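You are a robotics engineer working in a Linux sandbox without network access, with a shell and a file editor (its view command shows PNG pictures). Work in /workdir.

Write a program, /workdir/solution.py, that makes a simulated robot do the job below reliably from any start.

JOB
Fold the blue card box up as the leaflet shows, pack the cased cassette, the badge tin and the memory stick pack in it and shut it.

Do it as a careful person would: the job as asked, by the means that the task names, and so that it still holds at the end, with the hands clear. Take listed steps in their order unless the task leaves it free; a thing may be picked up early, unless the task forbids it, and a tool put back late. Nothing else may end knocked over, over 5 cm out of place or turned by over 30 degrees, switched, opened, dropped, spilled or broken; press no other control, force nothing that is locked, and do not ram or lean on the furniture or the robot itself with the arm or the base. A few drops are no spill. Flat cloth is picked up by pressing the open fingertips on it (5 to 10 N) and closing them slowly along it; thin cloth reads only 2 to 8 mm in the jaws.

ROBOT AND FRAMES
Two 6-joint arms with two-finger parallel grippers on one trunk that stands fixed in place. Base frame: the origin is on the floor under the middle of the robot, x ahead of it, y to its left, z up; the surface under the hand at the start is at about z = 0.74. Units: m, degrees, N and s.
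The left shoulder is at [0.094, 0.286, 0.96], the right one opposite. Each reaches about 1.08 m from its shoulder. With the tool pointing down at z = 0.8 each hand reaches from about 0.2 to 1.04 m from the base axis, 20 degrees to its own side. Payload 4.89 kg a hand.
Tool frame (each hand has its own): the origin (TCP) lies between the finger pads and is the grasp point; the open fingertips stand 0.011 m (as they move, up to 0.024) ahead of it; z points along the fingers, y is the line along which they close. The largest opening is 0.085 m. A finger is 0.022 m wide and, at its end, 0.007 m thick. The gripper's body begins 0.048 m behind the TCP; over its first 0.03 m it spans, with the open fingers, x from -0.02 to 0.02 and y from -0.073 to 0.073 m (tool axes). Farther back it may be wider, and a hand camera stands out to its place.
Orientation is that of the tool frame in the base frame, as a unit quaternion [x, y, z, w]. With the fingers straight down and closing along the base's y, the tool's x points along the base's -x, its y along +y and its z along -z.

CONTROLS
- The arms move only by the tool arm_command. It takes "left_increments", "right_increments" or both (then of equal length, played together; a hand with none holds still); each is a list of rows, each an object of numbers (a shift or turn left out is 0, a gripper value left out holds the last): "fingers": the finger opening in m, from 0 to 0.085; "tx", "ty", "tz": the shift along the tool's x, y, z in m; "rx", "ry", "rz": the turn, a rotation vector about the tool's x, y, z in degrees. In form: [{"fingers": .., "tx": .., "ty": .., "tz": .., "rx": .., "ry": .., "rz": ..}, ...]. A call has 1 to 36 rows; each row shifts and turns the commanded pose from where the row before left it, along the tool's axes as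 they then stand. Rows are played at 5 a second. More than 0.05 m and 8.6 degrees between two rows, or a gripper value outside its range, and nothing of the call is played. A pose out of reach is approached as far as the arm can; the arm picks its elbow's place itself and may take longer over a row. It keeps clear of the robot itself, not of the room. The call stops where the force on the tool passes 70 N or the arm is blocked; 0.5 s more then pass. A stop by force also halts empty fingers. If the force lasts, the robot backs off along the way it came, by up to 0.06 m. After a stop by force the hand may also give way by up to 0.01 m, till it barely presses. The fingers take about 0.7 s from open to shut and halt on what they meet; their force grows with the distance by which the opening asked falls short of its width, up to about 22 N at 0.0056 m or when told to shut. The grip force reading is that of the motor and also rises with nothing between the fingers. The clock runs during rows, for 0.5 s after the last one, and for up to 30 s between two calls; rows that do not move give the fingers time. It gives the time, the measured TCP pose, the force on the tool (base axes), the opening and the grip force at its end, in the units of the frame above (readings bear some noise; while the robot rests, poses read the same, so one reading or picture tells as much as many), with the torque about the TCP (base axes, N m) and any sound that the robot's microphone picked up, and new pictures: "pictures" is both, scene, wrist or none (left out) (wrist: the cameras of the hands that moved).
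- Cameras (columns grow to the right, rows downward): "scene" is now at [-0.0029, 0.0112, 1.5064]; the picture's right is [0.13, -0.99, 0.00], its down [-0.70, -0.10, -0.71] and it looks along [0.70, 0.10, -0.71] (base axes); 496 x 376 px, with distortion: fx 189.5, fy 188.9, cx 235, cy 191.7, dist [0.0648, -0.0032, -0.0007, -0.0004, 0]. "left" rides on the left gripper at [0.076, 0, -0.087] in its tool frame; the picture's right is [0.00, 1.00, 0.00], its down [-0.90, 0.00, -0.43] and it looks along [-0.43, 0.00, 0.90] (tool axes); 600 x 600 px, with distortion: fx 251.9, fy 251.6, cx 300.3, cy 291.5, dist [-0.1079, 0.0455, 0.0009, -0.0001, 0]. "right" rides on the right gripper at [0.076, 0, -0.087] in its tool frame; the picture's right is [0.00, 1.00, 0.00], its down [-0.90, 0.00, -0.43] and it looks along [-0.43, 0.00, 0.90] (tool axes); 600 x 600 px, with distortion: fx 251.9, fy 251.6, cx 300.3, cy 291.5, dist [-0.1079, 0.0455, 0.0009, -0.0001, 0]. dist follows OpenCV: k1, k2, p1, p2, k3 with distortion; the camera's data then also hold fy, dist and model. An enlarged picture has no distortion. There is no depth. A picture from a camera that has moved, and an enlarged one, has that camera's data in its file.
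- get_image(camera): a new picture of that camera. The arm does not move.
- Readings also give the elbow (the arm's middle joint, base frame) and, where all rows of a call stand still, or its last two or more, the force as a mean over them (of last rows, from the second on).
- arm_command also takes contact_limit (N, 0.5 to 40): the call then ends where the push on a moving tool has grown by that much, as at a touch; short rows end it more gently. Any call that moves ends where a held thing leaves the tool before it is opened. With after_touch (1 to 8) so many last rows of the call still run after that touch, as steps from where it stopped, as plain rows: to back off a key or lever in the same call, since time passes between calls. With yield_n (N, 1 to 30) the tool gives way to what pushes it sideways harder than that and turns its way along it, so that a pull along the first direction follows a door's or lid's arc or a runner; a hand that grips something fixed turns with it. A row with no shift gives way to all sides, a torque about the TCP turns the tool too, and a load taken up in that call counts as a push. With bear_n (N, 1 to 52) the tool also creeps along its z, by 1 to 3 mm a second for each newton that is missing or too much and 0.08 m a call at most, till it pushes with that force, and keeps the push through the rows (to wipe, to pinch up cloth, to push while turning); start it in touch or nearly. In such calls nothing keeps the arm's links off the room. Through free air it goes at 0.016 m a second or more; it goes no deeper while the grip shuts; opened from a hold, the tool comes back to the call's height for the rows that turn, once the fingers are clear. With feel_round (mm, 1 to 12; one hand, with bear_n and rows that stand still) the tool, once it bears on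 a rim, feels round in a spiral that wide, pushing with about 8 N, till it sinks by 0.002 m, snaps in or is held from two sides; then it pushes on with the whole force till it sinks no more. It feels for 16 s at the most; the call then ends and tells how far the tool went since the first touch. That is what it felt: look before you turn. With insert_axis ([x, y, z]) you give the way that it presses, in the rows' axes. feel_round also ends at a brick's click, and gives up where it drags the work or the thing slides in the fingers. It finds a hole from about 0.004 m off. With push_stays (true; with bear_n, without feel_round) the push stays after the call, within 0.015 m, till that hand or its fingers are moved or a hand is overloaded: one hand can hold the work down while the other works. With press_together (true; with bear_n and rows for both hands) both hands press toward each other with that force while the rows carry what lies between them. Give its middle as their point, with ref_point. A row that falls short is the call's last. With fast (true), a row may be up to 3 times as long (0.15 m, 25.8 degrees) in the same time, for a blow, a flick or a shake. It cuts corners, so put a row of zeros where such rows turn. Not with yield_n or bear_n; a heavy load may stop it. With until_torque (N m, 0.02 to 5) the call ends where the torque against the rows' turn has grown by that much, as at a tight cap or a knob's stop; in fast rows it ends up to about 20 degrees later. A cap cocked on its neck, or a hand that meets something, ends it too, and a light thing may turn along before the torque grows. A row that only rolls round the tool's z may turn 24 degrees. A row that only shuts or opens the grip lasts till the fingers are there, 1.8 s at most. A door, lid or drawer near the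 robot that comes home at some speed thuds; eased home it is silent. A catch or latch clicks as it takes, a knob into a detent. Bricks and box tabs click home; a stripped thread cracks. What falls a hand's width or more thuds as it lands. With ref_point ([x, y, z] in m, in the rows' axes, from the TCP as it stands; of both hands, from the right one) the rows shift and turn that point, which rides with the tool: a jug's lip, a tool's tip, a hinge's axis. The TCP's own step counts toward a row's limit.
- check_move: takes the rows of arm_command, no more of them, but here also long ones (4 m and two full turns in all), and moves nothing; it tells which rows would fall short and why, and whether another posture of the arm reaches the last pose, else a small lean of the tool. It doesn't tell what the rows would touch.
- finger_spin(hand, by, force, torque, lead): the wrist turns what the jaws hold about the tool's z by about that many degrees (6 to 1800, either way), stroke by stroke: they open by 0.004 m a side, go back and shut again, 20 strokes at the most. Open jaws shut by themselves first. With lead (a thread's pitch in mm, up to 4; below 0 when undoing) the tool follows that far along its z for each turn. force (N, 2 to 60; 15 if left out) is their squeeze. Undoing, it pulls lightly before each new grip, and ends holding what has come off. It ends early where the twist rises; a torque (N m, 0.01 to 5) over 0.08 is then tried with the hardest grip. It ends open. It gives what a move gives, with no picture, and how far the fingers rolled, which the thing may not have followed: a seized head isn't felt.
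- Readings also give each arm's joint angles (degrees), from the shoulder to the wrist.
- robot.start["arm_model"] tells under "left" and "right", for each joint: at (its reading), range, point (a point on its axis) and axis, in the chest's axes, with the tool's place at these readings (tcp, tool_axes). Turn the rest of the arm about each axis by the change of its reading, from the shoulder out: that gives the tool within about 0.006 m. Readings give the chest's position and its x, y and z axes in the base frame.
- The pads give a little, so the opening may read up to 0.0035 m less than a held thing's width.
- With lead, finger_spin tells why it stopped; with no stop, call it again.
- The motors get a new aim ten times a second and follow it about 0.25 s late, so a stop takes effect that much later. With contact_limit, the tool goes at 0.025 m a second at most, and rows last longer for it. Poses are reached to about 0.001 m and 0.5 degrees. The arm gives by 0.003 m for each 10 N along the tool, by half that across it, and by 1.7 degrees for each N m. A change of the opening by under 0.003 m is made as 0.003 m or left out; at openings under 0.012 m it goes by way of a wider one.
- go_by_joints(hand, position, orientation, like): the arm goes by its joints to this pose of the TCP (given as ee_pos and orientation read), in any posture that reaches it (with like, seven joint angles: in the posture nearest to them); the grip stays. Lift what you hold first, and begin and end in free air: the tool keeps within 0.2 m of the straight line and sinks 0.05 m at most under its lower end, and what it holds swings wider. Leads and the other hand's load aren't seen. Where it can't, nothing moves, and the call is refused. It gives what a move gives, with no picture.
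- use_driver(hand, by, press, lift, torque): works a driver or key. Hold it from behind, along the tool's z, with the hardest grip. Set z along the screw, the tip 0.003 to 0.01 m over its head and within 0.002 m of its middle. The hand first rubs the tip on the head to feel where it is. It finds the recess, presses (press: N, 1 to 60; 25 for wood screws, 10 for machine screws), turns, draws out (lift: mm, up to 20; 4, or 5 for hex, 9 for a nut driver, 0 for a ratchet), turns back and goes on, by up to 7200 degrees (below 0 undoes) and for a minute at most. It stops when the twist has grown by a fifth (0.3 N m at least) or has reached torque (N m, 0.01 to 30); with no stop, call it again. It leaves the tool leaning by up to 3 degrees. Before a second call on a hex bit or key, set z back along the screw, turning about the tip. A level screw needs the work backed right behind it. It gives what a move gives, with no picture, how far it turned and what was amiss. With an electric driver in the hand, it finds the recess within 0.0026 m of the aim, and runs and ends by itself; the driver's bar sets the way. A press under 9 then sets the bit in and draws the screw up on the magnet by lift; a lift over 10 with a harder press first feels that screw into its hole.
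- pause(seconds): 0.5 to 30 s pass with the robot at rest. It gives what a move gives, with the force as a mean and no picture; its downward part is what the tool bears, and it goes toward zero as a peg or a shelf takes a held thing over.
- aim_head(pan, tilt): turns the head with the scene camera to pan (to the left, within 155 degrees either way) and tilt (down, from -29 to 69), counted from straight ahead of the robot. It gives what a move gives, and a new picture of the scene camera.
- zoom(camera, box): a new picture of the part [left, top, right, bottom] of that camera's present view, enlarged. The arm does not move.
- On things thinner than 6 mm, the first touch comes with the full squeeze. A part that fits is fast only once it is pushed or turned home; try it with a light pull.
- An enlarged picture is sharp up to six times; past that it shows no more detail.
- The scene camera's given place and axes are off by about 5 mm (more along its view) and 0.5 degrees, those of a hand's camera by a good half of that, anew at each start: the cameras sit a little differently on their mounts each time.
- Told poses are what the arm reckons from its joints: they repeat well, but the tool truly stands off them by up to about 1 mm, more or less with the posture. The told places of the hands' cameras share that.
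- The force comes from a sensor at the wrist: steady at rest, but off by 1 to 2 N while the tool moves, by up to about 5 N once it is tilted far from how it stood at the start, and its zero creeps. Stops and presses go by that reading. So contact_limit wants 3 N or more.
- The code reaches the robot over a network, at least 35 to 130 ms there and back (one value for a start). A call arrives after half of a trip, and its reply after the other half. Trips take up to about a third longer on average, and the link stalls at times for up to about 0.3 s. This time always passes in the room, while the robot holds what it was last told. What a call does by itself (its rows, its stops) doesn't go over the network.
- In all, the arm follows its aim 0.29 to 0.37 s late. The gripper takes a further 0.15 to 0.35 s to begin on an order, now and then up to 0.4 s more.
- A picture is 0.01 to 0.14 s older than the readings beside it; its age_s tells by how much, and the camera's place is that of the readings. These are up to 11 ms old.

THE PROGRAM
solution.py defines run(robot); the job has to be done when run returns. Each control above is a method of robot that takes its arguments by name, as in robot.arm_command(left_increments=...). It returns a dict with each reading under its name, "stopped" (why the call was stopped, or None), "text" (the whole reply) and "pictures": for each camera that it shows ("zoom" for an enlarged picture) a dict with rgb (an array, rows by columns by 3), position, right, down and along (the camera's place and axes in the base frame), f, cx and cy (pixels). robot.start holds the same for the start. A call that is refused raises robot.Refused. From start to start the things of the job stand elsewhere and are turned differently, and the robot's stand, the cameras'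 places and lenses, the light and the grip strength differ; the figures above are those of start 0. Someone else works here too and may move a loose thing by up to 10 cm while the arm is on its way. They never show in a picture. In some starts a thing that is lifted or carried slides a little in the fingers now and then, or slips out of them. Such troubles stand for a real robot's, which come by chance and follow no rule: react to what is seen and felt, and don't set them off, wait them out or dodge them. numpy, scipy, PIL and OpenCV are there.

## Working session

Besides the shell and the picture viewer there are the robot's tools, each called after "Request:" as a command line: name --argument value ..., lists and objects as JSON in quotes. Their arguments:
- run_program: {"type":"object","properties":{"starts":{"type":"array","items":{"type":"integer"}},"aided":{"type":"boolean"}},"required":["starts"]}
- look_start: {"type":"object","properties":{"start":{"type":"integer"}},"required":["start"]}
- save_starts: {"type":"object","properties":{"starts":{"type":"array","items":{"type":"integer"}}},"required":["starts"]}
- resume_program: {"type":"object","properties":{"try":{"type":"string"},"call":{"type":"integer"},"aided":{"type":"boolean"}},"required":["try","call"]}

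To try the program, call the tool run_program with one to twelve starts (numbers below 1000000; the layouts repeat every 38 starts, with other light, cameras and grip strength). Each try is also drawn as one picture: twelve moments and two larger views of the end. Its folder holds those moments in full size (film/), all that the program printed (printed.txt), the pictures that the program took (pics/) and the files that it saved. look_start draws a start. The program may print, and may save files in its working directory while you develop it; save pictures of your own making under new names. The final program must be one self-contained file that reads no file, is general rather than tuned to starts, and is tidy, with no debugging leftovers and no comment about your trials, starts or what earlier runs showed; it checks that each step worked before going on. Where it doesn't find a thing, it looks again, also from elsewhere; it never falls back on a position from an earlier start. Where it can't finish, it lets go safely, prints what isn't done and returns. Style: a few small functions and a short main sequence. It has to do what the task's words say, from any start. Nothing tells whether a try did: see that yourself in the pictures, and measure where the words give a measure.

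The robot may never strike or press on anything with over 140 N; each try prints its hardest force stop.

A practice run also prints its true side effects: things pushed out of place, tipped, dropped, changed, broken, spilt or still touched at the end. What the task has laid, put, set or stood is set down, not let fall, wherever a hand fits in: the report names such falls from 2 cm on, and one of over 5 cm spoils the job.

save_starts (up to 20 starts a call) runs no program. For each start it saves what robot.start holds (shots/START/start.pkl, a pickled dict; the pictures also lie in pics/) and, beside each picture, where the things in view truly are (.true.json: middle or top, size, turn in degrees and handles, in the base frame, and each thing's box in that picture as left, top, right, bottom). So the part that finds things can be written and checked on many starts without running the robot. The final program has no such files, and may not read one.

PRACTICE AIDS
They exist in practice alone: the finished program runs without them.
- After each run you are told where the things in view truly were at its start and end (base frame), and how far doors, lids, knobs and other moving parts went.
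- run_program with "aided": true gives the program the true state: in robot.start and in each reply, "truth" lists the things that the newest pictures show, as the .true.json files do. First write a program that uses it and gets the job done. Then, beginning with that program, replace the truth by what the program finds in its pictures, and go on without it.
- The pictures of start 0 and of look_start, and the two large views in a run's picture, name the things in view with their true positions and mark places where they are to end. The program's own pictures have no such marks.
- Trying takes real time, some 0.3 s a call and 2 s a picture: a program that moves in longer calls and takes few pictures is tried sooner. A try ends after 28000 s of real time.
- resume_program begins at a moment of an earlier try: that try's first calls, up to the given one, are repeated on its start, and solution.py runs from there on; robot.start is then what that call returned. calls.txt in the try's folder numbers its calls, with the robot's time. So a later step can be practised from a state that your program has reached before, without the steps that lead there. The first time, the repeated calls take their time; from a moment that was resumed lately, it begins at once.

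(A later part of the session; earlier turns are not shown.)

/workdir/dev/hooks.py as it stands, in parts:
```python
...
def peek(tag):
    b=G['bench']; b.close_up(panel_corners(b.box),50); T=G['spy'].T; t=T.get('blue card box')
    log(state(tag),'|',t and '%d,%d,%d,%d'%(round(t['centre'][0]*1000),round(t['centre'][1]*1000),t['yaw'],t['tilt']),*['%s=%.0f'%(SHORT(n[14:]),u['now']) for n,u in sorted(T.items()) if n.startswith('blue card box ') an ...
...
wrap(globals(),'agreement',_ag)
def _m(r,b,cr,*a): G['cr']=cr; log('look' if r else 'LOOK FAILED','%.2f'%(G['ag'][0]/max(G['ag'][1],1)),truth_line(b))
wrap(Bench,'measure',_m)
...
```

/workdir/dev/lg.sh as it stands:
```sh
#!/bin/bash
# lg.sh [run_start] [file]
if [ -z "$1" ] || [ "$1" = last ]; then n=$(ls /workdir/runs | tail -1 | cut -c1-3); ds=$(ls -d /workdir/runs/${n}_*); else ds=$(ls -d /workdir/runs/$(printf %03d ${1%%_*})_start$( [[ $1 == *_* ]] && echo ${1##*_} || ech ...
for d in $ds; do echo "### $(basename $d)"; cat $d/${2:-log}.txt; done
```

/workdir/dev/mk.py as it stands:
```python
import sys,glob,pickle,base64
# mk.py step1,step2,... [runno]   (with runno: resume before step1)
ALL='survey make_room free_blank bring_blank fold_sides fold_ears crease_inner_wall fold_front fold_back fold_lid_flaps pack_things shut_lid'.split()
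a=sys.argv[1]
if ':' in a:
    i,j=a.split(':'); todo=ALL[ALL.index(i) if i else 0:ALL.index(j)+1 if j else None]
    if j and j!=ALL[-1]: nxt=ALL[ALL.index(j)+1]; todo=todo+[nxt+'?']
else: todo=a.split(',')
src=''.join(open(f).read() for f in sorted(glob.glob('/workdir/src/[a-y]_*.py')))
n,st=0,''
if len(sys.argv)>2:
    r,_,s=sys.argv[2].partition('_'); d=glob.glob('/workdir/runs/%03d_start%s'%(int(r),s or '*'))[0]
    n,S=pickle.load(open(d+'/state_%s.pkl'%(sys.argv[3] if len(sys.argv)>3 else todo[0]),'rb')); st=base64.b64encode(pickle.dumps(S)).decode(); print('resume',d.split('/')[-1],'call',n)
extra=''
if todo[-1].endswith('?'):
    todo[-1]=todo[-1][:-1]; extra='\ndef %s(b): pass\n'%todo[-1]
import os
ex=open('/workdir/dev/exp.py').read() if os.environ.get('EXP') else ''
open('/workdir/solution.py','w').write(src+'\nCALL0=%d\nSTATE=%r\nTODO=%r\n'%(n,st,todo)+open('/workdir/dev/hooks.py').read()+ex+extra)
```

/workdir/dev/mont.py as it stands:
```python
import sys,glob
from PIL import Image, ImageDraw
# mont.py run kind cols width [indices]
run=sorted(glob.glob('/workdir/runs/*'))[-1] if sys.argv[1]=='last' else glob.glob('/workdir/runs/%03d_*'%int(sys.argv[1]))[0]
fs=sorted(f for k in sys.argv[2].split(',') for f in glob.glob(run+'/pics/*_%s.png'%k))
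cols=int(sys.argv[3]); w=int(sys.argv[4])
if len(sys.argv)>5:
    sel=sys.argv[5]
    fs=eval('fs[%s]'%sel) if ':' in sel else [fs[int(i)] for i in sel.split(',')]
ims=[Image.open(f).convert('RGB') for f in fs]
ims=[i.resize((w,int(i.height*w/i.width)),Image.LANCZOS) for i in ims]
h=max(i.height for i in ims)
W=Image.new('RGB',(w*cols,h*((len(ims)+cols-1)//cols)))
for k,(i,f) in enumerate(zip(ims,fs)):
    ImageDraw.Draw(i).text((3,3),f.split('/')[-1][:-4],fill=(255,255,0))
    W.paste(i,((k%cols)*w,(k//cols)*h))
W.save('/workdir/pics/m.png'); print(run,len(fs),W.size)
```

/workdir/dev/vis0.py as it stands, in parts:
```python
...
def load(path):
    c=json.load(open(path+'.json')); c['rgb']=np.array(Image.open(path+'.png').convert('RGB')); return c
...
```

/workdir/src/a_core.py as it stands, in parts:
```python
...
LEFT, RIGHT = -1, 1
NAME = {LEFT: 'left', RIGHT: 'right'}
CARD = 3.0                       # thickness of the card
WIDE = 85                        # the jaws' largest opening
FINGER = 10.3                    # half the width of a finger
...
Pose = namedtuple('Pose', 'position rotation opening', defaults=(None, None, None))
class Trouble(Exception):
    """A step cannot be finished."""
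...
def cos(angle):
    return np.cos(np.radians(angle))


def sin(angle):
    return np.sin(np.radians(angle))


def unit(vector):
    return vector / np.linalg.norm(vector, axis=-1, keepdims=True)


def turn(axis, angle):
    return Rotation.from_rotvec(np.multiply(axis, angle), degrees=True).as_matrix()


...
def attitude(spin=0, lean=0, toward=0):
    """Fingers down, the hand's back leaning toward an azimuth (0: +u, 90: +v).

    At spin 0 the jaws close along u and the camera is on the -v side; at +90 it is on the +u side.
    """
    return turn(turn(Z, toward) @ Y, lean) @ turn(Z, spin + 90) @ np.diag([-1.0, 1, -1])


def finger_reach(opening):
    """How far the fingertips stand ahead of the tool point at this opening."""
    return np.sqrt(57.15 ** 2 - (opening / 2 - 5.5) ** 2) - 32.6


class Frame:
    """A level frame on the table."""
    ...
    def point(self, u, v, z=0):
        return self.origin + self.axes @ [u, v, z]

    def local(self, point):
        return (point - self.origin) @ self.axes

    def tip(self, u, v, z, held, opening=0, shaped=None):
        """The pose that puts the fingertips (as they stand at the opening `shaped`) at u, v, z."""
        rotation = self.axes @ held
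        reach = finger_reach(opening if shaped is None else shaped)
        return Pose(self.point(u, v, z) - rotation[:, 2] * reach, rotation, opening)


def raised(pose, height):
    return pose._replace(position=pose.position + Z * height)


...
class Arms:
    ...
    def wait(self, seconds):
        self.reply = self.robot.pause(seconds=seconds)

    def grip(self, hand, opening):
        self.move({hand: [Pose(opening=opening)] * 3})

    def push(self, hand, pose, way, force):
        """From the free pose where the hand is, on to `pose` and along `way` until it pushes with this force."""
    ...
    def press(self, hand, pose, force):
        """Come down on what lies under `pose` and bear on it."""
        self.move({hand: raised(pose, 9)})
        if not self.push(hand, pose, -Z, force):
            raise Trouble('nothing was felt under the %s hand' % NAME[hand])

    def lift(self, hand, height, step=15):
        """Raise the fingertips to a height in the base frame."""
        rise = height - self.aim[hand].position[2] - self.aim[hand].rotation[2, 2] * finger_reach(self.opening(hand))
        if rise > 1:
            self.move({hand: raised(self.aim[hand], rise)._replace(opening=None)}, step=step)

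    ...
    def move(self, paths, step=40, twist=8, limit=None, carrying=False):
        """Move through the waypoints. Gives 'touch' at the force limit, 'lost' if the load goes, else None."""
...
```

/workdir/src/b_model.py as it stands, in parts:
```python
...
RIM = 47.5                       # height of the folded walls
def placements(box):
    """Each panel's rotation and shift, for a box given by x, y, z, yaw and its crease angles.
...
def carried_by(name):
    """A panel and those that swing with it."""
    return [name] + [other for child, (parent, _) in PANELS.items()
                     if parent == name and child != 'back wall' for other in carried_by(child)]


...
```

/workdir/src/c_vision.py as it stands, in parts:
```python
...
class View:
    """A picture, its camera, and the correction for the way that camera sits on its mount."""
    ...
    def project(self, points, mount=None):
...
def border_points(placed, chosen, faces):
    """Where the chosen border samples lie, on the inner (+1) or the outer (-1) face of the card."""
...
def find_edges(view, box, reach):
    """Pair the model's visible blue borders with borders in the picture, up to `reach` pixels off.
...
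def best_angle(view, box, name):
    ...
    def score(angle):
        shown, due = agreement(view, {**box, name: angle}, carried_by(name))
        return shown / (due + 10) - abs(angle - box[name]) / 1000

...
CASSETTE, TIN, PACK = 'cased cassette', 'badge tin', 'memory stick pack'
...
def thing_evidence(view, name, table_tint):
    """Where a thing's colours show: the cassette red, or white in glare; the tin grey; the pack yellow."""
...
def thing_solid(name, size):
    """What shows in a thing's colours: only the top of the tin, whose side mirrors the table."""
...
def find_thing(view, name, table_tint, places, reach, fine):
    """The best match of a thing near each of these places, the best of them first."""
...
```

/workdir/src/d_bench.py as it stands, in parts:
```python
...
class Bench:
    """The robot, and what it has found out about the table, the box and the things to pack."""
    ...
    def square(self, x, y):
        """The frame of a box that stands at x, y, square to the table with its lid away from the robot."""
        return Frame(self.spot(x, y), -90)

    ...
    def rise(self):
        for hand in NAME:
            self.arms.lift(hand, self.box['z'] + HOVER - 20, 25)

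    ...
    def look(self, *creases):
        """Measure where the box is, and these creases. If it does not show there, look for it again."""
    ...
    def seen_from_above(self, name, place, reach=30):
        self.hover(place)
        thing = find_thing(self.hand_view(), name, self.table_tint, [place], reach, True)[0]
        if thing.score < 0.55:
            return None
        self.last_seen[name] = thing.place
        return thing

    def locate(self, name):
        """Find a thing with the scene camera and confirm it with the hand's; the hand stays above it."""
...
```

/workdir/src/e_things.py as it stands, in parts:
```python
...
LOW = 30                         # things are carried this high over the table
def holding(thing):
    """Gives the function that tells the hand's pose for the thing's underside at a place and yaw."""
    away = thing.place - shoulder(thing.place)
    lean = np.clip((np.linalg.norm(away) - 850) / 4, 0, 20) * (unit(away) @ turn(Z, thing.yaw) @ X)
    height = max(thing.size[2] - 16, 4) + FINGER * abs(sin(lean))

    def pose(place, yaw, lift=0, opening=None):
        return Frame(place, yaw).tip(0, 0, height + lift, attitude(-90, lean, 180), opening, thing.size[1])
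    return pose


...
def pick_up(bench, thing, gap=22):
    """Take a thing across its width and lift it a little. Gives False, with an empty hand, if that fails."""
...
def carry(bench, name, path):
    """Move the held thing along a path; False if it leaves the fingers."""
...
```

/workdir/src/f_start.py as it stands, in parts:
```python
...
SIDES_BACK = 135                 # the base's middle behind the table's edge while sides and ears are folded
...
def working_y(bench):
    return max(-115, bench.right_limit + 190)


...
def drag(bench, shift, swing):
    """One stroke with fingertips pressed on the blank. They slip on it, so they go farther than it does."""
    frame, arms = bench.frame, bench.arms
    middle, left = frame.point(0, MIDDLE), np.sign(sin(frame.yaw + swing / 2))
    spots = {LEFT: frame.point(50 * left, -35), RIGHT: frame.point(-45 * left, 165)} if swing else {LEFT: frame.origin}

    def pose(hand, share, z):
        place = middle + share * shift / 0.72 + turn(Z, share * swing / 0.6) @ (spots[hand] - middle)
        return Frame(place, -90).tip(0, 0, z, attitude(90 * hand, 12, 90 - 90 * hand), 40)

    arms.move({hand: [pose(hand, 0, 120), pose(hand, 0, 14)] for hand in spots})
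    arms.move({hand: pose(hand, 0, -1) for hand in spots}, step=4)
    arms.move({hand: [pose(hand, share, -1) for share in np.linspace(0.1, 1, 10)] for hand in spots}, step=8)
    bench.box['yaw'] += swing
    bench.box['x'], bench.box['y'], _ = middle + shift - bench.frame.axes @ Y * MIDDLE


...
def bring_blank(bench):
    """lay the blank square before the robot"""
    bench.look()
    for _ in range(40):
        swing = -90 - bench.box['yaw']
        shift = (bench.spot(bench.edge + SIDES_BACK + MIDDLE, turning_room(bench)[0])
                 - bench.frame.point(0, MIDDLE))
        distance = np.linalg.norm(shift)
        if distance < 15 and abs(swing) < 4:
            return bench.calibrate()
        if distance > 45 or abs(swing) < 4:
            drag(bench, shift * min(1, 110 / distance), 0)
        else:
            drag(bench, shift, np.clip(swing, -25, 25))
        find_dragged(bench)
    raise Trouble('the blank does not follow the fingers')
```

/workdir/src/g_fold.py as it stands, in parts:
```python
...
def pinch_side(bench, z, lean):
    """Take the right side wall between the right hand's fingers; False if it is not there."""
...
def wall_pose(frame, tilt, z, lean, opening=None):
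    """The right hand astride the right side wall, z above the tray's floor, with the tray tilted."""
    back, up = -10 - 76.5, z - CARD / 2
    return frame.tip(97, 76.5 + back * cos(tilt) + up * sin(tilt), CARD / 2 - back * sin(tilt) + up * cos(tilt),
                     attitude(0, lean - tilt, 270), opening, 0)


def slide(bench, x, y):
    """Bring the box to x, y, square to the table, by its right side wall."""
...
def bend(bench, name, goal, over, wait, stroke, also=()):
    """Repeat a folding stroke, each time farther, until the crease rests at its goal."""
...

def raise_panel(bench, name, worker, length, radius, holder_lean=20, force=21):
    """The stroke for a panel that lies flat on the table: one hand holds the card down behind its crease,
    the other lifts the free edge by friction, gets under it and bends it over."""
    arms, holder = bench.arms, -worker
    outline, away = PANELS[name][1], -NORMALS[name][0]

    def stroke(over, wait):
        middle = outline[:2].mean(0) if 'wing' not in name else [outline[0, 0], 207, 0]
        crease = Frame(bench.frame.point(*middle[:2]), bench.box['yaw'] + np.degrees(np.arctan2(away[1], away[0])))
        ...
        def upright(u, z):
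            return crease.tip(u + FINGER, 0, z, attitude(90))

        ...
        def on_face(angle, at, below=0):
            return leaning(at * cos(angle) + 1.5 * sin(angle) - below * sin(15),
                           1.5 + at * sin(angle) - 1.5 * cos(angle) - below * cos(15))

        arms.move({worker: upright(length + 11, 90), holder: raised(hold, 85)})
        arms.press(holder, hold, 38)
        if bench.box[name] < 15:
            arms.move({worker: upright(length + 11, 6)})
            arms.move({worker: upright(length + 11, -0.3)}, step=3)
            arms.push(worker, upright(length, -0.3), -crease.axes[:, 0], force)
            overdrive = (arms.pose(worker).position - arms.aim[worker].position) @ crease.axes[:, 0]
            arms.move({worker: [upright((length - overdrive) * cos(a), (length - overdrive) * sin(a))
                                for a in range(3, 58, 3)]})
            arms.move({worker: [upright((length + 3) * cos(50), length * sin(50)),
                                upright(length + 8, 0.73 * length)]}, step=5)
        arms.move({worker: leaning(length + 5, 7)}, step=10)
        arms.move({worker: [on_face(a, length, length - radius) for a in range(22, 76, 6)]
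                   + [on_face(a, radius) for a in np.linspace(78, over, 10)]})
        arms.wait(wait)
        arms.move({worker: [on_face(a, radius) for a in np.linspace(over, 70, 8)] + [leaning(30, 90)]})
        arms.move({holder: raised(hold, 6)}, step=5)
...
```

```bash
cd /workdir; python3 - <<'E'
s=open('src/g_fold.py').read()
s=s.replace('''            arms.move({worker: upright(length + 11, -0.3)}, step=3)
            arms.push(worker, upright(length, -0.3), -crease.axes[:, 0], force)''','''            arms.move({worker: upright(length + 11, -1.5)}, step=3)
            arms.push(worker, upright(length, -1.5), -crease.axes[:, 0], force)''')
s=s.replace("for a in range(3, 58, 3)]})","for a in range(7, 58, 7)]})").replace('holder_lean=20, force=21','holder_lean=20, force=24')
open('src/g_fold.py','w').write(s)

s=open('src/c_vision.py').read()
s=s.replace("return shown / (due + 10) - abs(angle - box[name]) / 1000","return shown - 0.4 * due - abs(angle - box[name]) / 20")
open('src/c_vision.py','w').write(s)

s=open('src/f_start.py').read()
s=s.replace("share * shift / 0.72 + turn(Z, share * swing / 0.6)","share * shift / 0.85 + turn(Z, share * swing / 0.75)")
s=s.replace('''    arms.move({hand: [pose(hand, share, -1) for share in np.linspace(0.1, 1, 10)] for hand in spots}, step=8)
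''','''    shares = np.linspace(0, 1, int(np.linalg.norm(shift) / 20 + abs(swing) / 7) + 2)[1:]
    arms.move({hand: [pose(hand, share, -1) for share in shares] for hand in spots})
''')
s=s.replace("if distance < 15 and abs(swing) < 4:","if distance < 20 and abs(swing) < 8:").replace("if distance > 45 or abs(swing) < 4:","if distance > 45 or abs(swing) < 8:").replace("np.clip(swing, -25, 25)","np.clip(swing, -30, 30)")
open('src/f_start.py','w').write(s)

open('src/h_front.py','w').write('''

FRONT_BACK = 105                 # the base's middle behind the table's edge while the front is folded
FRONT, INNER = -76.5, -128.3     # v of the front wall's crease, and of the inner wall's while that lies flat


def poking(frame, u, v, z, lean):
    """The shut left fingers leaning toward the robot, with the far corner of their tip at u, v, z."""
    return frame.tip(u, v - 6.5 * cos(lean), z - 6.5 * sin(lean), attitude(-90, lean, 270))


def under_panel(frame, u, crease, radius, angle, lean, beyond=0):
    """The left fingers on the outside of a panel that juts over the table's edge, their tip `beyond` that point."""
    return poking(frame, u, crease - radius * cos(angle) - 1.5 * sin(angle) + beyond * sin(lean),
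                  1.5 + radius * sin(angle) - 1.5 * cos(angle) - beyond * cos(lean), lean)


def holding_floor(frame, hand, v):
    """Shut fingers on the tray's floor, leaning out of the other hand's way."""
    return frame.tip(15 * hand, v, 7, attitude(90 * hand, 22, 90 - 30 * hand))


def crease_inner_wall(bench):
    """crease the inner wall so that it will roll in"""
    arms = bench.arms

    def stroke(over, wait):
        frame, early = bench.frame, bench.box['inner wall'] < 35
        over = min(over, 94 if early else 165)
        hold = frame.tip(40, -116, CARD, attitude(180)) if early else holding_floor(frame, RIGHT, -20)

        def on_face(angle):
            return under_panel(frame, -40, INNER, np.interp(angle, [80, 105, 150], [33, 27, 30]), angle,
                               20 if early else 15)

        arms.move({LEFT: poking(frame, -40, -195, 110, 35), RIGHT: raised(hold, 90)})
        arms.move({LEFT: [poking(frame, -40, v, -35, 35) for v in (-195, -158)]})
        arms.press(RIGHT, hold, 35)
        arms.move({LEFT: [under_panel(frame, -40, INNER, 46, a, 35 - a / 4, 26 - a / 5) for a in range(0, 61, 10)]
                   + [on_face(a) for a in np.linspace(70, over, 10)]}, step=5)
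        arms.wait(wait)
        arms.move({LEFT: [on_face(a) for a in np.linspace(over, 70, 6)] + [poking(frame, -40, -185, 30, 20)]})
        arms.move({RIGHT: raised(hold, 6)}, step=5)

    slide(bench, bench.edge + SIDES_BACK, working_y(bench))
    bend(bench, 'inner wall', 38, 94, 3, stroke)
    bend(bench, 'inner wall', 76, 160, 6, stroke)


def raise_front(bench):
    """The stroke that lifts the front wall from under its overhang."""
    arms = bench.arms

    def stroke(over, wait):
        frame, over = bench.frame, min(over, 95)
        hold = holding_floor(frame, RIGHT, 55)
        arms.move({LEFT: poking(frame, 0, -170, 110, 35), RIGHT: raised(hold, 85)})
        arms.move({LEFT: [poking(frame, 0, -170, 10, 35), poking(frame, 0, -140, -13, 35)]})
        arms.press(RIGHT, hold, 35)
        arms.move({LEFT: [under_panel(frame, 0, FRONT, 52, a, 35 - a / 5, 18) for a in range(0, 61, 10)]
                   + [under_panel(frame, 0, FRONT, 35, a, 20) for a in np.linspace(70, over, 4)]}, step=5)
        arms.wait(wait)
        arms.move({LEFT: [under_panel(frame, 0, FRONT, 35, a, 20) for a in (80, 65, 50, 40)]
                   + [poking(frame, 0, -140, 30, 20)]})
        arms.move({RIGHT: raised(hold, 6)}, step=5)
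    return stroke


def roll_in(bench, hand):
    """One hand stands the front wall up and pinches the inner wall down; the other presses the tabs home."""
    arms, frame = bench.arms, bench.frame

    def jaws(v, z, opening, lean):
        return frame.tip(15 * hand, v + opening / 2 * cos(lean), z + opening / 2 * sin(lean),
                         attitude(90 * hand, lean, 270), opening)

    def on_inner_wall(slope):
        lean = np.interp(slope, [20, 75], [25, 0])
        v = np.interp(slope, [50, 90], [-75, -70.5]) + 37 * cos(slope) + 1.5 * sin(slope)
        z = np.interp(slope, [50, 90], [52.5, 49]) - 37 * sin(slope) + 1.5 * cos(slope)
        opening = (v + 77.5) / cos(lean)
        return jaws(-77.5, z - opening * sin(lean), opening, lean)

    hold = holding_floor(frame, -hand, 55)
    ridge = frame.tip(-65 * hand, -73, 55, attitude(-90 * hand, 30, 90 + 90 * hand))
    arms.move({hand: jaws(-125, 90, 80, 25), -hand: raised(hold, 85)})
    arms.press(-hand, hold, 35)
    arms.move({hand: jaws(-120, 25, 80, 25)}, step=20)
    arms.move({hand: [jaws(-100, 25, 80, 25), jaws(-77.5, 36, 70, 25)]}, step=5)
    arms.move({hand: [jaws(-77.5, 38, 55, 25), jaws(-77.5, 38, 44, 25)]
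               + [on_inner_wall(slope) for slope in range(0, 81, 5) for _ in range(2)]
               + [on_inner_wall(90)._replace(opening=0)] * 4}, step=3, twist=3)
    arms.move({-hand: raised(hold, 25)}, step=10)
    arms.move({-hand: [frame.tip(-60 * hand, 40, 90, attitude(-90 * hand, 30, 90 + 90 * hand)), raised(ridge, 22)]})
    arms.press(-hand, ridge, 45)
    arms.wait(2)
    arms.grip(hand, 35)
    arms.lift(hand, frame.origin[2] + 110)
    arms.move({-hand: raised(ridge, 10)}, step=5)


def fold_front(bench):
    """fold the front wall up and roll it over until its tabs click home"""
    slide(bench, bench.edge + FRONT_BACK, working_y(bench))
    bend(bench, 'front wall', 42, 93, 5, raise_front(bench))
    bench.arms.heard = ''
    for hand in (LEFT, RIGHT, LEFT, RIGHT):
        roll_in(bench, hand)
        bench.box.update(dict.fromkeys(carried_by('front wall') + carried_by('left side')
                                       + carried_by('right side'), 90.0))
        bench.look('front wall')
        if bench.box['front wall'] > 80 and bench.arms.heard.count('click') >= 2:
            return
    if bench.box['front wall'] < 80:
        raise Trouble("the inner wall's tabs do not hold")
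''')

open('src/i_lid.py','w').write('''

# ------------------------------------------------------------------ the lid

LID_X = 509                      # where the base's middle is while the lid's flaps are folded: both arms reach them
LID = 143.2                      # the lid's length


def fold_back(bench):
    """crease the back wall by tipping the tray over it"""
    arms = bench.arms

    def stroke(over, wait):
        if not pinch_side(bench, 20, 35):
            return
        frame, tilt, over = bench.square(LID_X, working_y(bench)), bench.box['base'], min(over, 94)
        hold = frame.tip(-10, 112, 8, attitude(-90, 30, 125))
        arms.move({RIGHT: wall_pose(frame, tilt, 20, 35)}, step=15)
        bench.box.update(x=LID_X, y=working_y(bench), yaw=-90.0)
        arms.move({LEFT: [frame.tip(-120, 110, 170, attitude(-90)), raised(hold, 80)]})
        arms.press(LEFT, hold, 22)
        arms.move({RIGHT: [wall_pose(frame, a, 20, 35) for a in np.linspace(tilt, over, 20)]})
        arms.wait(wait)
        arms.move({RIGHT: [wall_pose(frame, a, 20, 35) for a in np.linspace(over, 56, 7)]})
        arms.grip(RIGHT, 40)
        arms.move({RIGHT: wall_pose(frame, 56, 100, 35)})
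        arms.move({LEFT: raised(hold, 6)}, step=5)
        arms.move({LEFT: frame.tip(-60, 160, 130, attitude(-90, 30, 125))})

    bend(bench, 'base', 36, 92, 10, stroke)


def fold_lid_flaps(bench):
    """fold the lid's wings and flap, and stand the tray on its floor again"""
    for hand in (RIGHT, LEFT):
        wing = NAME[hand] + ' wing'
        bend(bench, wing, 42, 95, 1, raise_panel(bench, wing, hand, 37, 28))
    bend(bench, 'flap', 78, 142, 10, raise_panel(bench, 'flap', RIGHT, 37.8, 28, 10, 28))
    for _ in range(3):
        bench.look('base')
        if pinch_side(bench, 20, 20):
            tilt, x = bench.box['base'], max(574, bench.edge + 95)
            bench.arms.move({RIGHT: [wall_pose(bench.frame, a, 20, 20) for a in np.linspace(tilt, 0, 9)]})
            bench.arms.move({RIGHT: wall_pose(bench.square(x, working_y(bench)), 0, 20, 20)}, step=15)
            bench.arms.grip(RIGHT, 40)
            bench.box.update({'x': x, 'y': working_y(bench), 'yaw': -90.0, 'base': 0.0, 'back wall': tilt})
            return bench.look('back wall')
    raise Trouble('the tipped tray could not be taken hold of')


def lid_axes(back, lid):
    """The middle of the lid's crease, the way along the lid and its outer normal, in the box's frame."""
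    return (np.array([0, 76.5 + 45.8 * cos(back), 1.5 + 45.8 * sin(back)]),
            np.array([0, cos(back + lid), sin(back + lid)]), np.array([0, sin(back + lid), -cos(back + lid)]))


def behind_lid(frame, back, lid, u=58, clear=0):
    """The shut right fingers hanging behind the lid's end."""
    crease, along, _ = lid_axes(back, lid)
    radius = LID - 23 / along[2]
    return frame.tip(u, crease[1] + max(LID * along[1], radius * along[1]) + 11.5 + clear,
                     crease[2] + radius * along[2] - clear / 2, attitude(0, 5, 90))


def astride_lid(frame, hand, lid, out=0, up=0):
    """Open jaws across a side of the lid: one fingertip on the lid, the other pad on the wing."""
    crease, along, normal = lid_axes(90, lid)
    opening, outward_axis = 56, hand * X * sin(18) + normal * cos(18)
    z, x = -outward_axis * cos(30) - along * sin(30), along * cos(30) - outward_axis * sin(30)
    across, tips = normal * sin(18) - hand * X * cos(18), z * finger_reach(opening)
    place = np.linalg.solve([normal, across, along], [
        normal @ (crease - tips - across * opening / 2 - x * FINGER) + 1.5,
        across @ (crease + hand * X * 94.5 + normal * 0.5) + opening / 2, along @ (crease - tips) + 100])
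    return Pose(frame.point(*place + hand * X * out + normal * up),
                frame.axes @ np.column_stack([x, np.cross(z, x), z]), opening)


def raise_lid(bench):
    """Stand the back wall up and bring the lid forward, until both hands are astride it."""
    arms, frame, back, lid = bench.arms, bench.frame, bench.box['back wall'], bench.box['lid']

    def steadying(clear):
        return frame.tip(-20, -78 - clear * sin(35), 48 + clear * cos(35), attitude(0, 35, 270))

    arms.move({LEFT: steadying(60), RIGHT: frame.tip(180, 110, 190, attitude(0, 5, 90))})
    arms.move({LEFT: steadying(6), RIGHT: behind_lid(frame, back, lid, 180, 20)})
    arms.move({LEFT: steadying(-4)}, step=3)
    arms.move({RIGHT: behind_lid(frame, back, lid, 58, 20)}, step=20)
    arms.move({RIGHT: [behind_lid(frame, a, lid) for a in np.linspace(back - 5, 90, 12)]
               + [behind_lid(frame, 90, a) for a in np.linspace(lid, 40, 11)]}, step=8)
    arms.wait(3)
    arms.move({RIGHT: behind_lid(frame, 90, 30)}, step=6)
    arms.move({LEFT: steadying(40)}, step=10)
    arms.move({LEFT: [frame.tip(-170, -90, 130, attitude(0, 25, 180), 56), astride_lid(frame, LEFT, 30, 70, 30),
                      astride_lid(frame, LEFT, 30, 26, 15)]})
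    arms.move({LEFT: astride_lid(frame, LEFT, 30, 26)}, step=4)
    arms.move({RIGHT: behind_lid(frame, 90, 15)}, step=10)
    arms.move({RIGHT: [astride_lid(frame, RIGHT, 30, 40, 30), astride_lid(frame, RIGHT, 30, 26, 15)]})
    arms.move({RIGHT: astride_lid(frame, RIGHT, 30, 26)}, step=4)


def lower_lid(bench):
    """Press the wings in and lower them between the walls, then guide the flap in and press the lid home."""
    arms, frame = bench.arms, bench.frame

    def both(stages, **options):
        return arms.move({hand: [astride_lid(frame, hand, *stage) for stage in stages] for hand in NAME},
                         step=4, **options)

    both([(30, 0), (30, -5)])
    peek('wings')
    if both([(lid, -5) for lid in range(33, 55, 3)], limit=12):
        return both([(30, -5), (30, 26), (30, 40, 50)])
    peek('in')
    both([(56, 5), (60, 16), (68, 16)])
    peek('68')
    arms.move({LEFT: [astride_lid(frame, LEFT, 68, 20, 15), astride_lid(frame, LEFT, 68, 50, 60),
                      poking(frame, -30, -130, 110, 35), poking(frame, -30, -85, 72, 35)]}, step=20)
    arms.move({LEFT: poking(frame, -30, -64, 70, 35)}, step=3)
    peek('poked')
    jammed = arms.move({RIGHT: [astride_lid(frame, RIGHT, lid, 16) for lid in (71, 74, 77, 80)],
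                        LEFT: [poking(frame, -30, -64, z, 35) for z in (66, 62, 61, 61)]}, step=4, limit=12)
    peek('80')
    arms.move({LEFT: poking(frame, -30, -110, 90, 35)}, step=10)
    if not jammed and not arms.move({RIGHT: [astride_lid(frame, RIGHT, lid, 16) for lid in (84, 88, 92.5)]},
                                    step=4, limit=15):
        arms.wait(10)
    peek('down')
    arms.move({RIGHT: raised(arms.aim[RIGHT], 20)}, step=4)


def shut_lid(bench):
    """shut the lid with its wings and flap inside"""
    bench.look('back wall')
    raise_lid(bench)
    lower_lid(bench)
    bench.box.update(dict.fromkeys(carried_by('back wall'), 90.0))
    bench.look('lid')
    bench.arms.wait(30)
    peek('end')
''')

s=open('src/e_things.py').read()
s=s.replace('''    def pose(place, yaw, lift=0, opening=None):
        return Frame(place, yaw).tip(0, 0, height + lift, attitude(-90, lean, 180), opening, thing.size[1])
''','''    def pose(place, yaw, lift=0, opening=None, roll=0):
        position, rotation, _ = Frame(0 * Z, yaw).tip(0, 0, height, attitude(-90, lean, 180), 0, thing.size[1])
        rolled = turn(turn(Z, yaw) @ X, -roll)
        return Pose(place + rolled @ position + Z * (lift + thing.size[1] / 2 * sin(roll)), rolled @ rotation, opening)
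''').replace('''at a place and yaw."""''','''at a place and yaw,
    rolled to its left."""''')
open('src/e_things.py','w').write(s)

open('src/j_pack.py','w').write('''

# ------------------------------------------------------------------ packing

BERTHS = {CASSETTE: (43, 6, 90), TIN: (-41, 34, 90), PACK: (-41, -25, 0)}     # u, v and yaw in the box


def put_in(bench, thing):
    """Carry a thing over the wall and lay it in its berth. A standing cassette is leaned over and let down."""
    arms, frame, pose = bench.arms, bench.frame, holding(thing)
    u, v, yaw = BERTHS[thing.name]
    roll = 58 if thing.size[2] > RIM else 0
    berth, yaw = frame.point(80 if roll else u, v, CARD), frame.yaw + yaw
    if not pick_up(bench, thing):
        return
    near = berth + unit(thing.place - berth) * min(np.linalg.norm(thing.place - berth), 230)
    if carry(bench, thing.name, [pose(near, thing.yaw, LOW), pose(near, thing.yaw, RIM + 15),
                                 pose(berth, yaw, RIM + 15, roll=roll)]):
        arms.move({LEFT: pose(berth, yaw, 14, roll=roll)}, step=5, limit=6)
        arms.move({LEFT: pose(berth, yaw, -3, roll=roll)}, step=1.5, limit=4)
        peek('down')
        down = arms.aim[LEFT]
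        if roll:
            arms.move({LEFT: [raised(down, lift)._replace(opening=opening) for opening, lift in
                              ((30, 1), (45, 1), (60, 2), (72, 3), (WIDE, 5)) for _ in range(3)]})
            arms.move({LEFT: down._replace(position=down.position + 5 * Z - 7 * frame.axes[:, 0])}, step=3)
        else:
            arms.grip(LEFT, thing.size[1] + 9)
        bench.last_seen[thing.name] = frame.point(u, v)
    bench.rise()


def is_packed(bench, thing):
    """Does the thing lie low and within the walls?"""
    corners = bench.frame.local(thing.place + thing_solid(thing.name, thing.size) @ turn(Z, thing.yaw).T)
    return thing.size[2] < 40 and (np.abs(corners[:, :2] - [0, 3]) < [95, 73]).all()


def pack_things(bench):
    """pack the cassette, the tin and the memory stick pack"""
    for name, (u, v, _) in BERTHS.items():
        thing = bench.locate(name)
        for _ in range(5):
            put_in(bench, thing)
            bench.look()
            thing = bench.seen_from_above(name, bench.frame.point(u, v, CARD)) or bench.locate(name)
            if is_packed(bench, thing):
                break
        else:
            raise Trouble('the %s could not be laid in the box' % name)
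''')

s=open('dev/hooks.py').read()
s=s.replace("def _m(r,b,cr,*a): G['cr']=cr;","""_meas=Bench.measure; _cu=Bench.close_up
def _cu2(b,*a): G['view']=_cu(b,*a); return G['view']
Bench.close_up=_cu2
def _meas2(b,cr,reaches):
    before=dict(b.box); r=_meas(b,cr,reaches)
    if cr or not r: pickle.dump((G['view'].picture,dict(b.mounts),before,cr,reaches,G['spy'].T),open('m%03d.pkl'%G['spy'].n,'wb'))
    return r
Bench.measure=_meas2
def _m(r,b,cr,*a): G['cr']=cr;""")
open('dev/hooks.py','w').write(s)
E
python3 dev/mk.py crease_inner_wall: 42_1 stop
```

```text
resume 042_start1 call 373
```

Request:
resume_program --try "042_start1" --call 373 --aided true

```text
start 1: the program ran to its end; ended at 1251 s after 240 calls; force stops 0; side effects: none; picture: runs/043_start1/film.png
truly, at the start (base frame, m): blue card box middle [0.652, -0.135, 0.741], turned 103.0 degrees; cased cassette middle [0.726, 0.155, 0.775], turned 18.0 degrees; blue card box inside top [0.65, -0.136, 0.743], turned 103.0 degrees; badge tin middle [0.518, 0.165, 0.749], turned 70.0 degrees; memory stick pack middle [0.603, 0.105, 0.748], turned 70.0 degrees; cover nut middle [0.654, 0.39, 0.855], turned -90.0 degrees; head cover middle [0.654, 0.39, 0.827], turned -90.0 degrees; tape echo mix knob middle [0.6, 0.306, 0.778], turned to 135.0 degrees (shut 0.0, open 270.0); tape echo repeat knob middle [0.6, 0.348, 0.778], turned to 135.0 degrees (shut 0.0, open 270.0); tape echo time knob middle [0.6, 0.39, 0.778], turned to 135.0 degrees (shut 0.0, open 270.0); tape echo middle [0.689, 0.39, 0.8], turned -90.0 degrees; blue card box left lid wing middle [0.486, -0.286, 0.741], turned to 0.0 degrees (shut 90.0, open 0.0); blue card box lid middle [0.464, -0.179, 0.741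], turned to -0.0 degrees (shut 90.0, open 0.0); blue card box left back ear middle [0.583, -0.274, 0.741], turned to 0.0 degrees (shut 90.0, open 0.0); blue card box back wall middle [0.555, -0.158, 0.741], turned to -0.0 degrees (shut 90.0, open 0.0); blue card box lid flap middle [0.377, -0.2, 0.741], turned to -0.0 degrees (shut 90.0, open 0.0)
truly, at the end (base frame, m): blue card box middle [0.574, -0.104, 0.741], turned -90.0 degrees; cased cassette middle [0.581, -0.144, 0.751], turned -1.0 degrees; blue card box inside top [0.575, -0.104, 0.743], turned -90.0 degrees; badge tin middle [0.489, 0.302, 0.749], turned 70.0 degrees; memory stick pack middle [0.489, 0.21, 0.748], turned 0.0 degrees; scrap tray middle [0.712, 0.605, 0.753], turned -90.0 degrees; cracked pinch roller middle [0.59, 0.58, 0.747], turned -90.0 degrees; cover nut middle [0.654, 0.39, 0.855], turned -90.0 degrees; head cover middle [0.654, 0.39, 0.827], turned -90.0 degrees; tape echo middle [0.689, 0.39, 0.8], turned -90.0 degrees; tape echo time knob middle [0.6, 0.39, 0.778], turned to 135.0 degrees (shut 0.0, open 270.0); tape echo leaflet middle [0.959, 0.43, 0.873], turned -90.0 degrees; tape echo repeat knob middle [0.6, 0.348, 0.778], turned to 135.0 degrees (shut 0.0, open 270.0); tape echo mix knob middle [0.6, 0.306, 0.778], turned to 135.0 degrees (shut 0.0, open 270.0)
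truly, parts that move: tape echo mix knob turns from 0 (shut) to 270 (open) degrees: 135 at the start, 135 to 135 on the way, 135 at the end; tape echo repeat knob turns from 0 (shut) to 270 (open) degrees: 135 at the start, 135 to 135 on the way, 135 at the end; tape echo time knob turns from 0 (shut) to 270 (open) degrees: 135 at the start, 135 to 135 on the way, 135 at the end; blue card box left lid wing turns from 90 (shut) to 0 (open) degrees: 0 at the start, 0 to 87.5 on the way, 46.3 at the end; blue card box lid turns from 90 (shut) to 0 (open) degrees: -0 at the start, -0.4 to 1.8 on the way, -0.4 at the end; blue card box left back ear turns from 90 (shut) to 0 (open) degrees: 0 at the start, -21.1 to 157.1 on the way, 91.3 at the end; blue card box back wall turns from 90 (shut) to 0 (open) degrees: -0 at the start, -0.6 to 88.3 on the way, 39 at the end; blue card box lid flap turns from 90 (shut) to 0 (open) degrees: -0 at the start, -0 to 137.1 on the way, 81.3 at the end
FAILED in pack_things Trouble('the cased cassette could not be laid in the box')
```

```bash
cd /workdir; dev/lg.sh last | grep -v "held thing left" | cut -c1-190
```

```text
### 043_start1
373 == crease_inner_wall t=0
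380 look 0.87 554.9,-116.7,-89.9 T(555,-116,-90,0) rbe=94/86
393 look 0.90 555.6,-117.7,-90.5 T(556,-117,-90,0) iw=46 rbe=94/86
406 look 0.86 556.4,-117.8,-90.5 T(556,-117,-90,0) iw=88 rbe=94/86
406 == fold_front t=808
413 look 0.86 525.1,-116.3,-90.0 T(525,-116,-90,0) rbe=94/86
427 look 0.88 526.6,-116.4,-90.2 T(527,-116,-90,0) fw=50 rbe=94/86
441    heard: click, click
449 look 0.84 527.1,-115.2,-89.7 T(527,-115,-90,0) fw=90 rbe=90/86
449 == fold_back t=899
467 look 0.89 509.2,-116.9,-89.7 T(528,-117,-90,41) base=41
467 == fold_lid_flaps t=942
489 look 0.90 509.6,-117.1,-89.8 T(529,-116,-90,41) rw=49
511 look 0.91 510.4,-118.0,-89.9 T(530,-117,-90,41) lw=48
532 look 0.91 510.7,-118.6,-89.9 T(530,-118,-90,41) flap=83
534 look 0.91 510.8,-118.6,-89.9 T(530,-118,-90,41) base=41
542 look 0.82 574.7,-116.0,-90.1 T(574,-116,-90,0) bw=38
542 == pack_things t=1088
546 above cased 0.72 (109, 17, 70) [490.5 391.5] 1 T (array([489., 391., 775.]), 0.0, 90) 
550 pick True w17.3
554 down L[33,9,37]F[1,1,-0]w17 R[386,-273,299]F[-0,1,0]w85 | 574,-116,-90,0 bw=39 fw=89 iw=90 lbe=91 lfe=90 ls=90 lid=-0 rbe=89 rfe=90 rs=90 wt=89
559 look 0.74 573.9,-104.7,-90.6 T(574,-104,-90,0)
561 above cased None T (array([ 581., -144.,  751.]), -1.0, 0) [ 579.5 -147.8  742.7]
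565 above cased None T (array([ 581., -144.,  751.]), -1.0, 0) [ 591.  -147.   739.7]
567 above cased None T (array([ 581., -144.,  751.]), -1.0, 0) [ 591.  -147.   739.7]
569 above cased 0.62 (109, 70, 17) [702.8 605.2] -90 T (array([ 581., -144.,  751.]), -1.0, 0) 
571 pick False w85.3
574 look 0.74 573.9,-104.7,-90.6 T(574,-104,-90,0)
576 above cased None T (array([ 581., -144.,  751.]), -1.0, 0) [ 579.5 -147.8  742.7]
580 above cased 0.62 (109, 70, 17) [704.2 605.2] -90 T (array([ 581., -144.,  751.]), -1.0, 0) 
582 pick False w85.7
585 look 0.74 573.8,-104.7,-90.6 T(574,-104,-90,0)
587 above cased None T (array([ 581., -144.,  751.]), -1.0, 0) [ 579.3 -147.7  742.7]
591 above cased 0.63 (109, 70, 17) [704.2 604.5] -90 T (array([ 581., -144.,  751.]), -1.0, 0) 
593 pick False w85.3
596 look 0.73 573.8,-104.7,-90.6 T(574,-104,-90,0)
598 above cased None T (array([ 581., -144.,  751.]), -1.0, 0) [ 579.4 -147.8  742.7]
602 above cased 0.62 (109, 70, 17) [704.2 604.5] -90 T (array([ 581., -144.,  751.]), -1.0, 0) 
604 pick False w85.7
607 look 0.74 573.9,-104.6,-90.6 T(574,-104,-90,0)
609 above cased None T (array([ 581., -144.,  751.]), -1.0, 0) [ 579.5 -147.7  742.7]
613 above cased 0.63 (109, 70, 17) [704.2 604.5] -90 T (array([ 581., -144.,  751.]), -1.0, 0) 
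613 FAILED Traceback (most recent call last):
  File "solution.py", line 1410, in run
    try: st(b)
         ~~^^^
  File "solution.py", line 1337, in pack_things
    raise Trouble('the %s could not be laid in the box' % name)
<run_path>.Trouble: the cased cassette could not be laid in the box
```

```bash
cd /workdir; python3 dev/mont.py last left 3 520 "2,3,5"; awk '$1>=550 && $1<=558' runs/043_start1/full.txt | cut -c1-120
```

```text
/workdir/runs/043_start1 3 (1560, 520)
550 pick_up:740 L[-509,-85,84]F[-0,-0,-1]w17 R[386,-273,299]F[-0,0,1]w85 
550 pick True w17.3
551 carry:751 L[32,9,101]F[0,1,-1]w17 R[386,-273,299]F[0,1,1]w85 
552 put_in:1306 L[33,9,52]F[1,1,-1]w17 R[386,-273,299]F[0,1,1]w85 
553 put_in:1307 L[33,9,37]F[1,1,-0]w17 R[386,-273,299]F[-0,1,0]w85 touch
554 down L[33,9,37]F[1,1,-0]w17 R[386,-273,299]F[-0,1,0]w85 | 574,-116,-90,0 bw=39 fw=89 iw=90 lbe=91 lfe=90 ls=90 lid=-
555 put_in:1311 L[22,9,49]F[1,1,-1]w85 R[386,-273,299]F[0,0,1]w85 
556 put_in:1313 L[15,9,50]F[2,1,-0]w85 R[386,-273,299]F[0,1,1]w85 
557 lift:149 L[15,9,120]F[1,1,-1]w85 R[386,-273,299]F[0,1,1]w85 
558 step_aside:590 L[-249,2,171]F[0,0,0]w0 R[249,-0,170]F[0,1,1]w0 
```

View /workdir/pics/m.png

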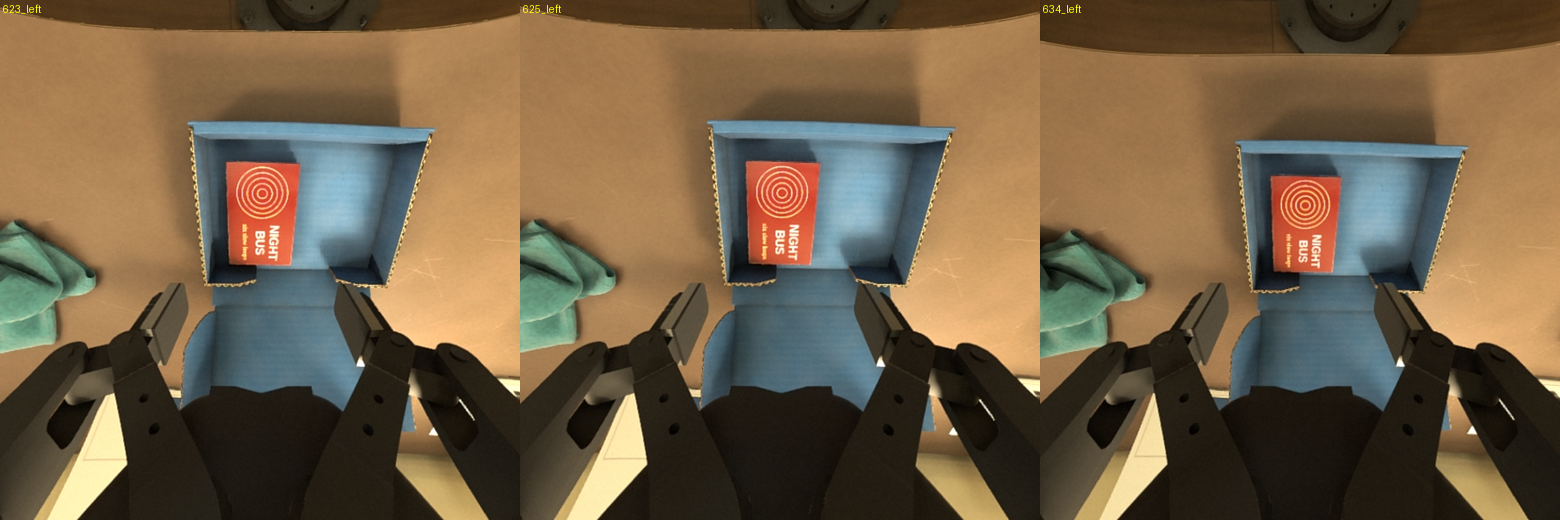

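```bash
cd /workdir; cat > dev/off.py <<'E'
import pickle,json,glob,sys
from PIL import Image
for f in sorted(glob.glob('/workdir/src/[a-d]_*.py')): exec(open(f).read())
np.set_printoptions(precision=1,suppress=True,linewidth=200)
def pic(path):
    j=json.load(open(path+'.json')); j['rgb']=np.array(Image.open(path+'.png').convert('RGB')); return j
def state(run,step): return pickle.load(open(glob.glob('/workdir/runs/%s/state_%s.pkl'%(run,step))[0],'rb'))[1]
def draw(view,box,k=1.0):
    im=cv2.resize(view.picture['rgb'],None,fx=k,fy=k,interpolation=cv2.INTER_CUBIC)
    ch,fa,no,px,off=find_edges(view,box,3); P=view.project(border_points(placements(box),ch,fa))
    for p,o in zip(P,off): cv2.circle(im,tuple(np.int32(((p+.5)*k-.5)*16)),16,(0,255,0) if abs(o)<1 else (255,255,0) if np.isfinite(o) else (255,0,0),-1,cv2.LINE_AA,4)
    return im
E
cat runs/043_start1/pics/623_left.json | head -c 600; echo; cat > dev/t5.py <<'E'
exec(open('/workdir/dev/off.py').read())
S=state('043_start1','pack_things'); fs=sorted(glob.glob('runs/043_start1/pics/*_left.png')); ims=[]
for f,place in ((fs[2],[581,-144,742.7]),(fs[5],[712,605,739.7]),(fs[6],[712,605,739.7])):
    v=View(pic(f[:-4]),'left',S['mounts']); print(f,[(round(t.score,2),t.size,t.place,t.yaw) for t in find_thing(v,CASSETTE,S['table_tint'],[np.array(place)],30,True)])
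    e=thing_evidence(v,CASSETTE,S['table_tint']); ims.append(np.vstack([v.picture['rgb'][:400],np.uint8(np.clip(np.dstack([e[...,0],e[...,1],e[...,1]*0]),0,1)*255)[:400]]))
Image.fromarray(np.hstack([ims[0],ims[2]])).save('pics/m.png')
E
python3 dev/t5.py
```

```text
{"position": [0.5171, -0.1449, 0.9732], "right": [-0.0091, 1.0, 0.0029], "down": [0.9042, 0.007, 0.427], "along": [0.4269, 0.0066, -0.9042], "f": 251.9, "cx": 300.3, "cy": 291.5, "fy": 251.6, "dist": [-0.1079, 0.0455, 0.0009, -0.0001, 0], "model": "radial", "age_s": 0.04}
runs/043_start1/pics/623_left.png [(0.52, (109, 70, 17), array([ 581.8, -143.2,  742.7]), np.float64(-1.0)), (0.22, (109, 17, 70), array([ 560.8, -125.2,  742.7]), np.float64(-2.0))]
runs/043_start1/pics/634_left.png [(0.0, (109, 17, 70), array([719.5, 630.5, 739.7]), np.float64(70.0)), (0.0, (109, 70, 17), array([655.8, 548.8, 739.7]), np.float64(-9.0))]
runs/043_start1/pics/638_left.png [(0.62, (109, 70, 17), array([703.8, 605. , 739.7]), np.float64(-90.0)), (0.4, (109, 17, 70), array([727. , 614. , 739.7]), np.float64(-90.0))]
```

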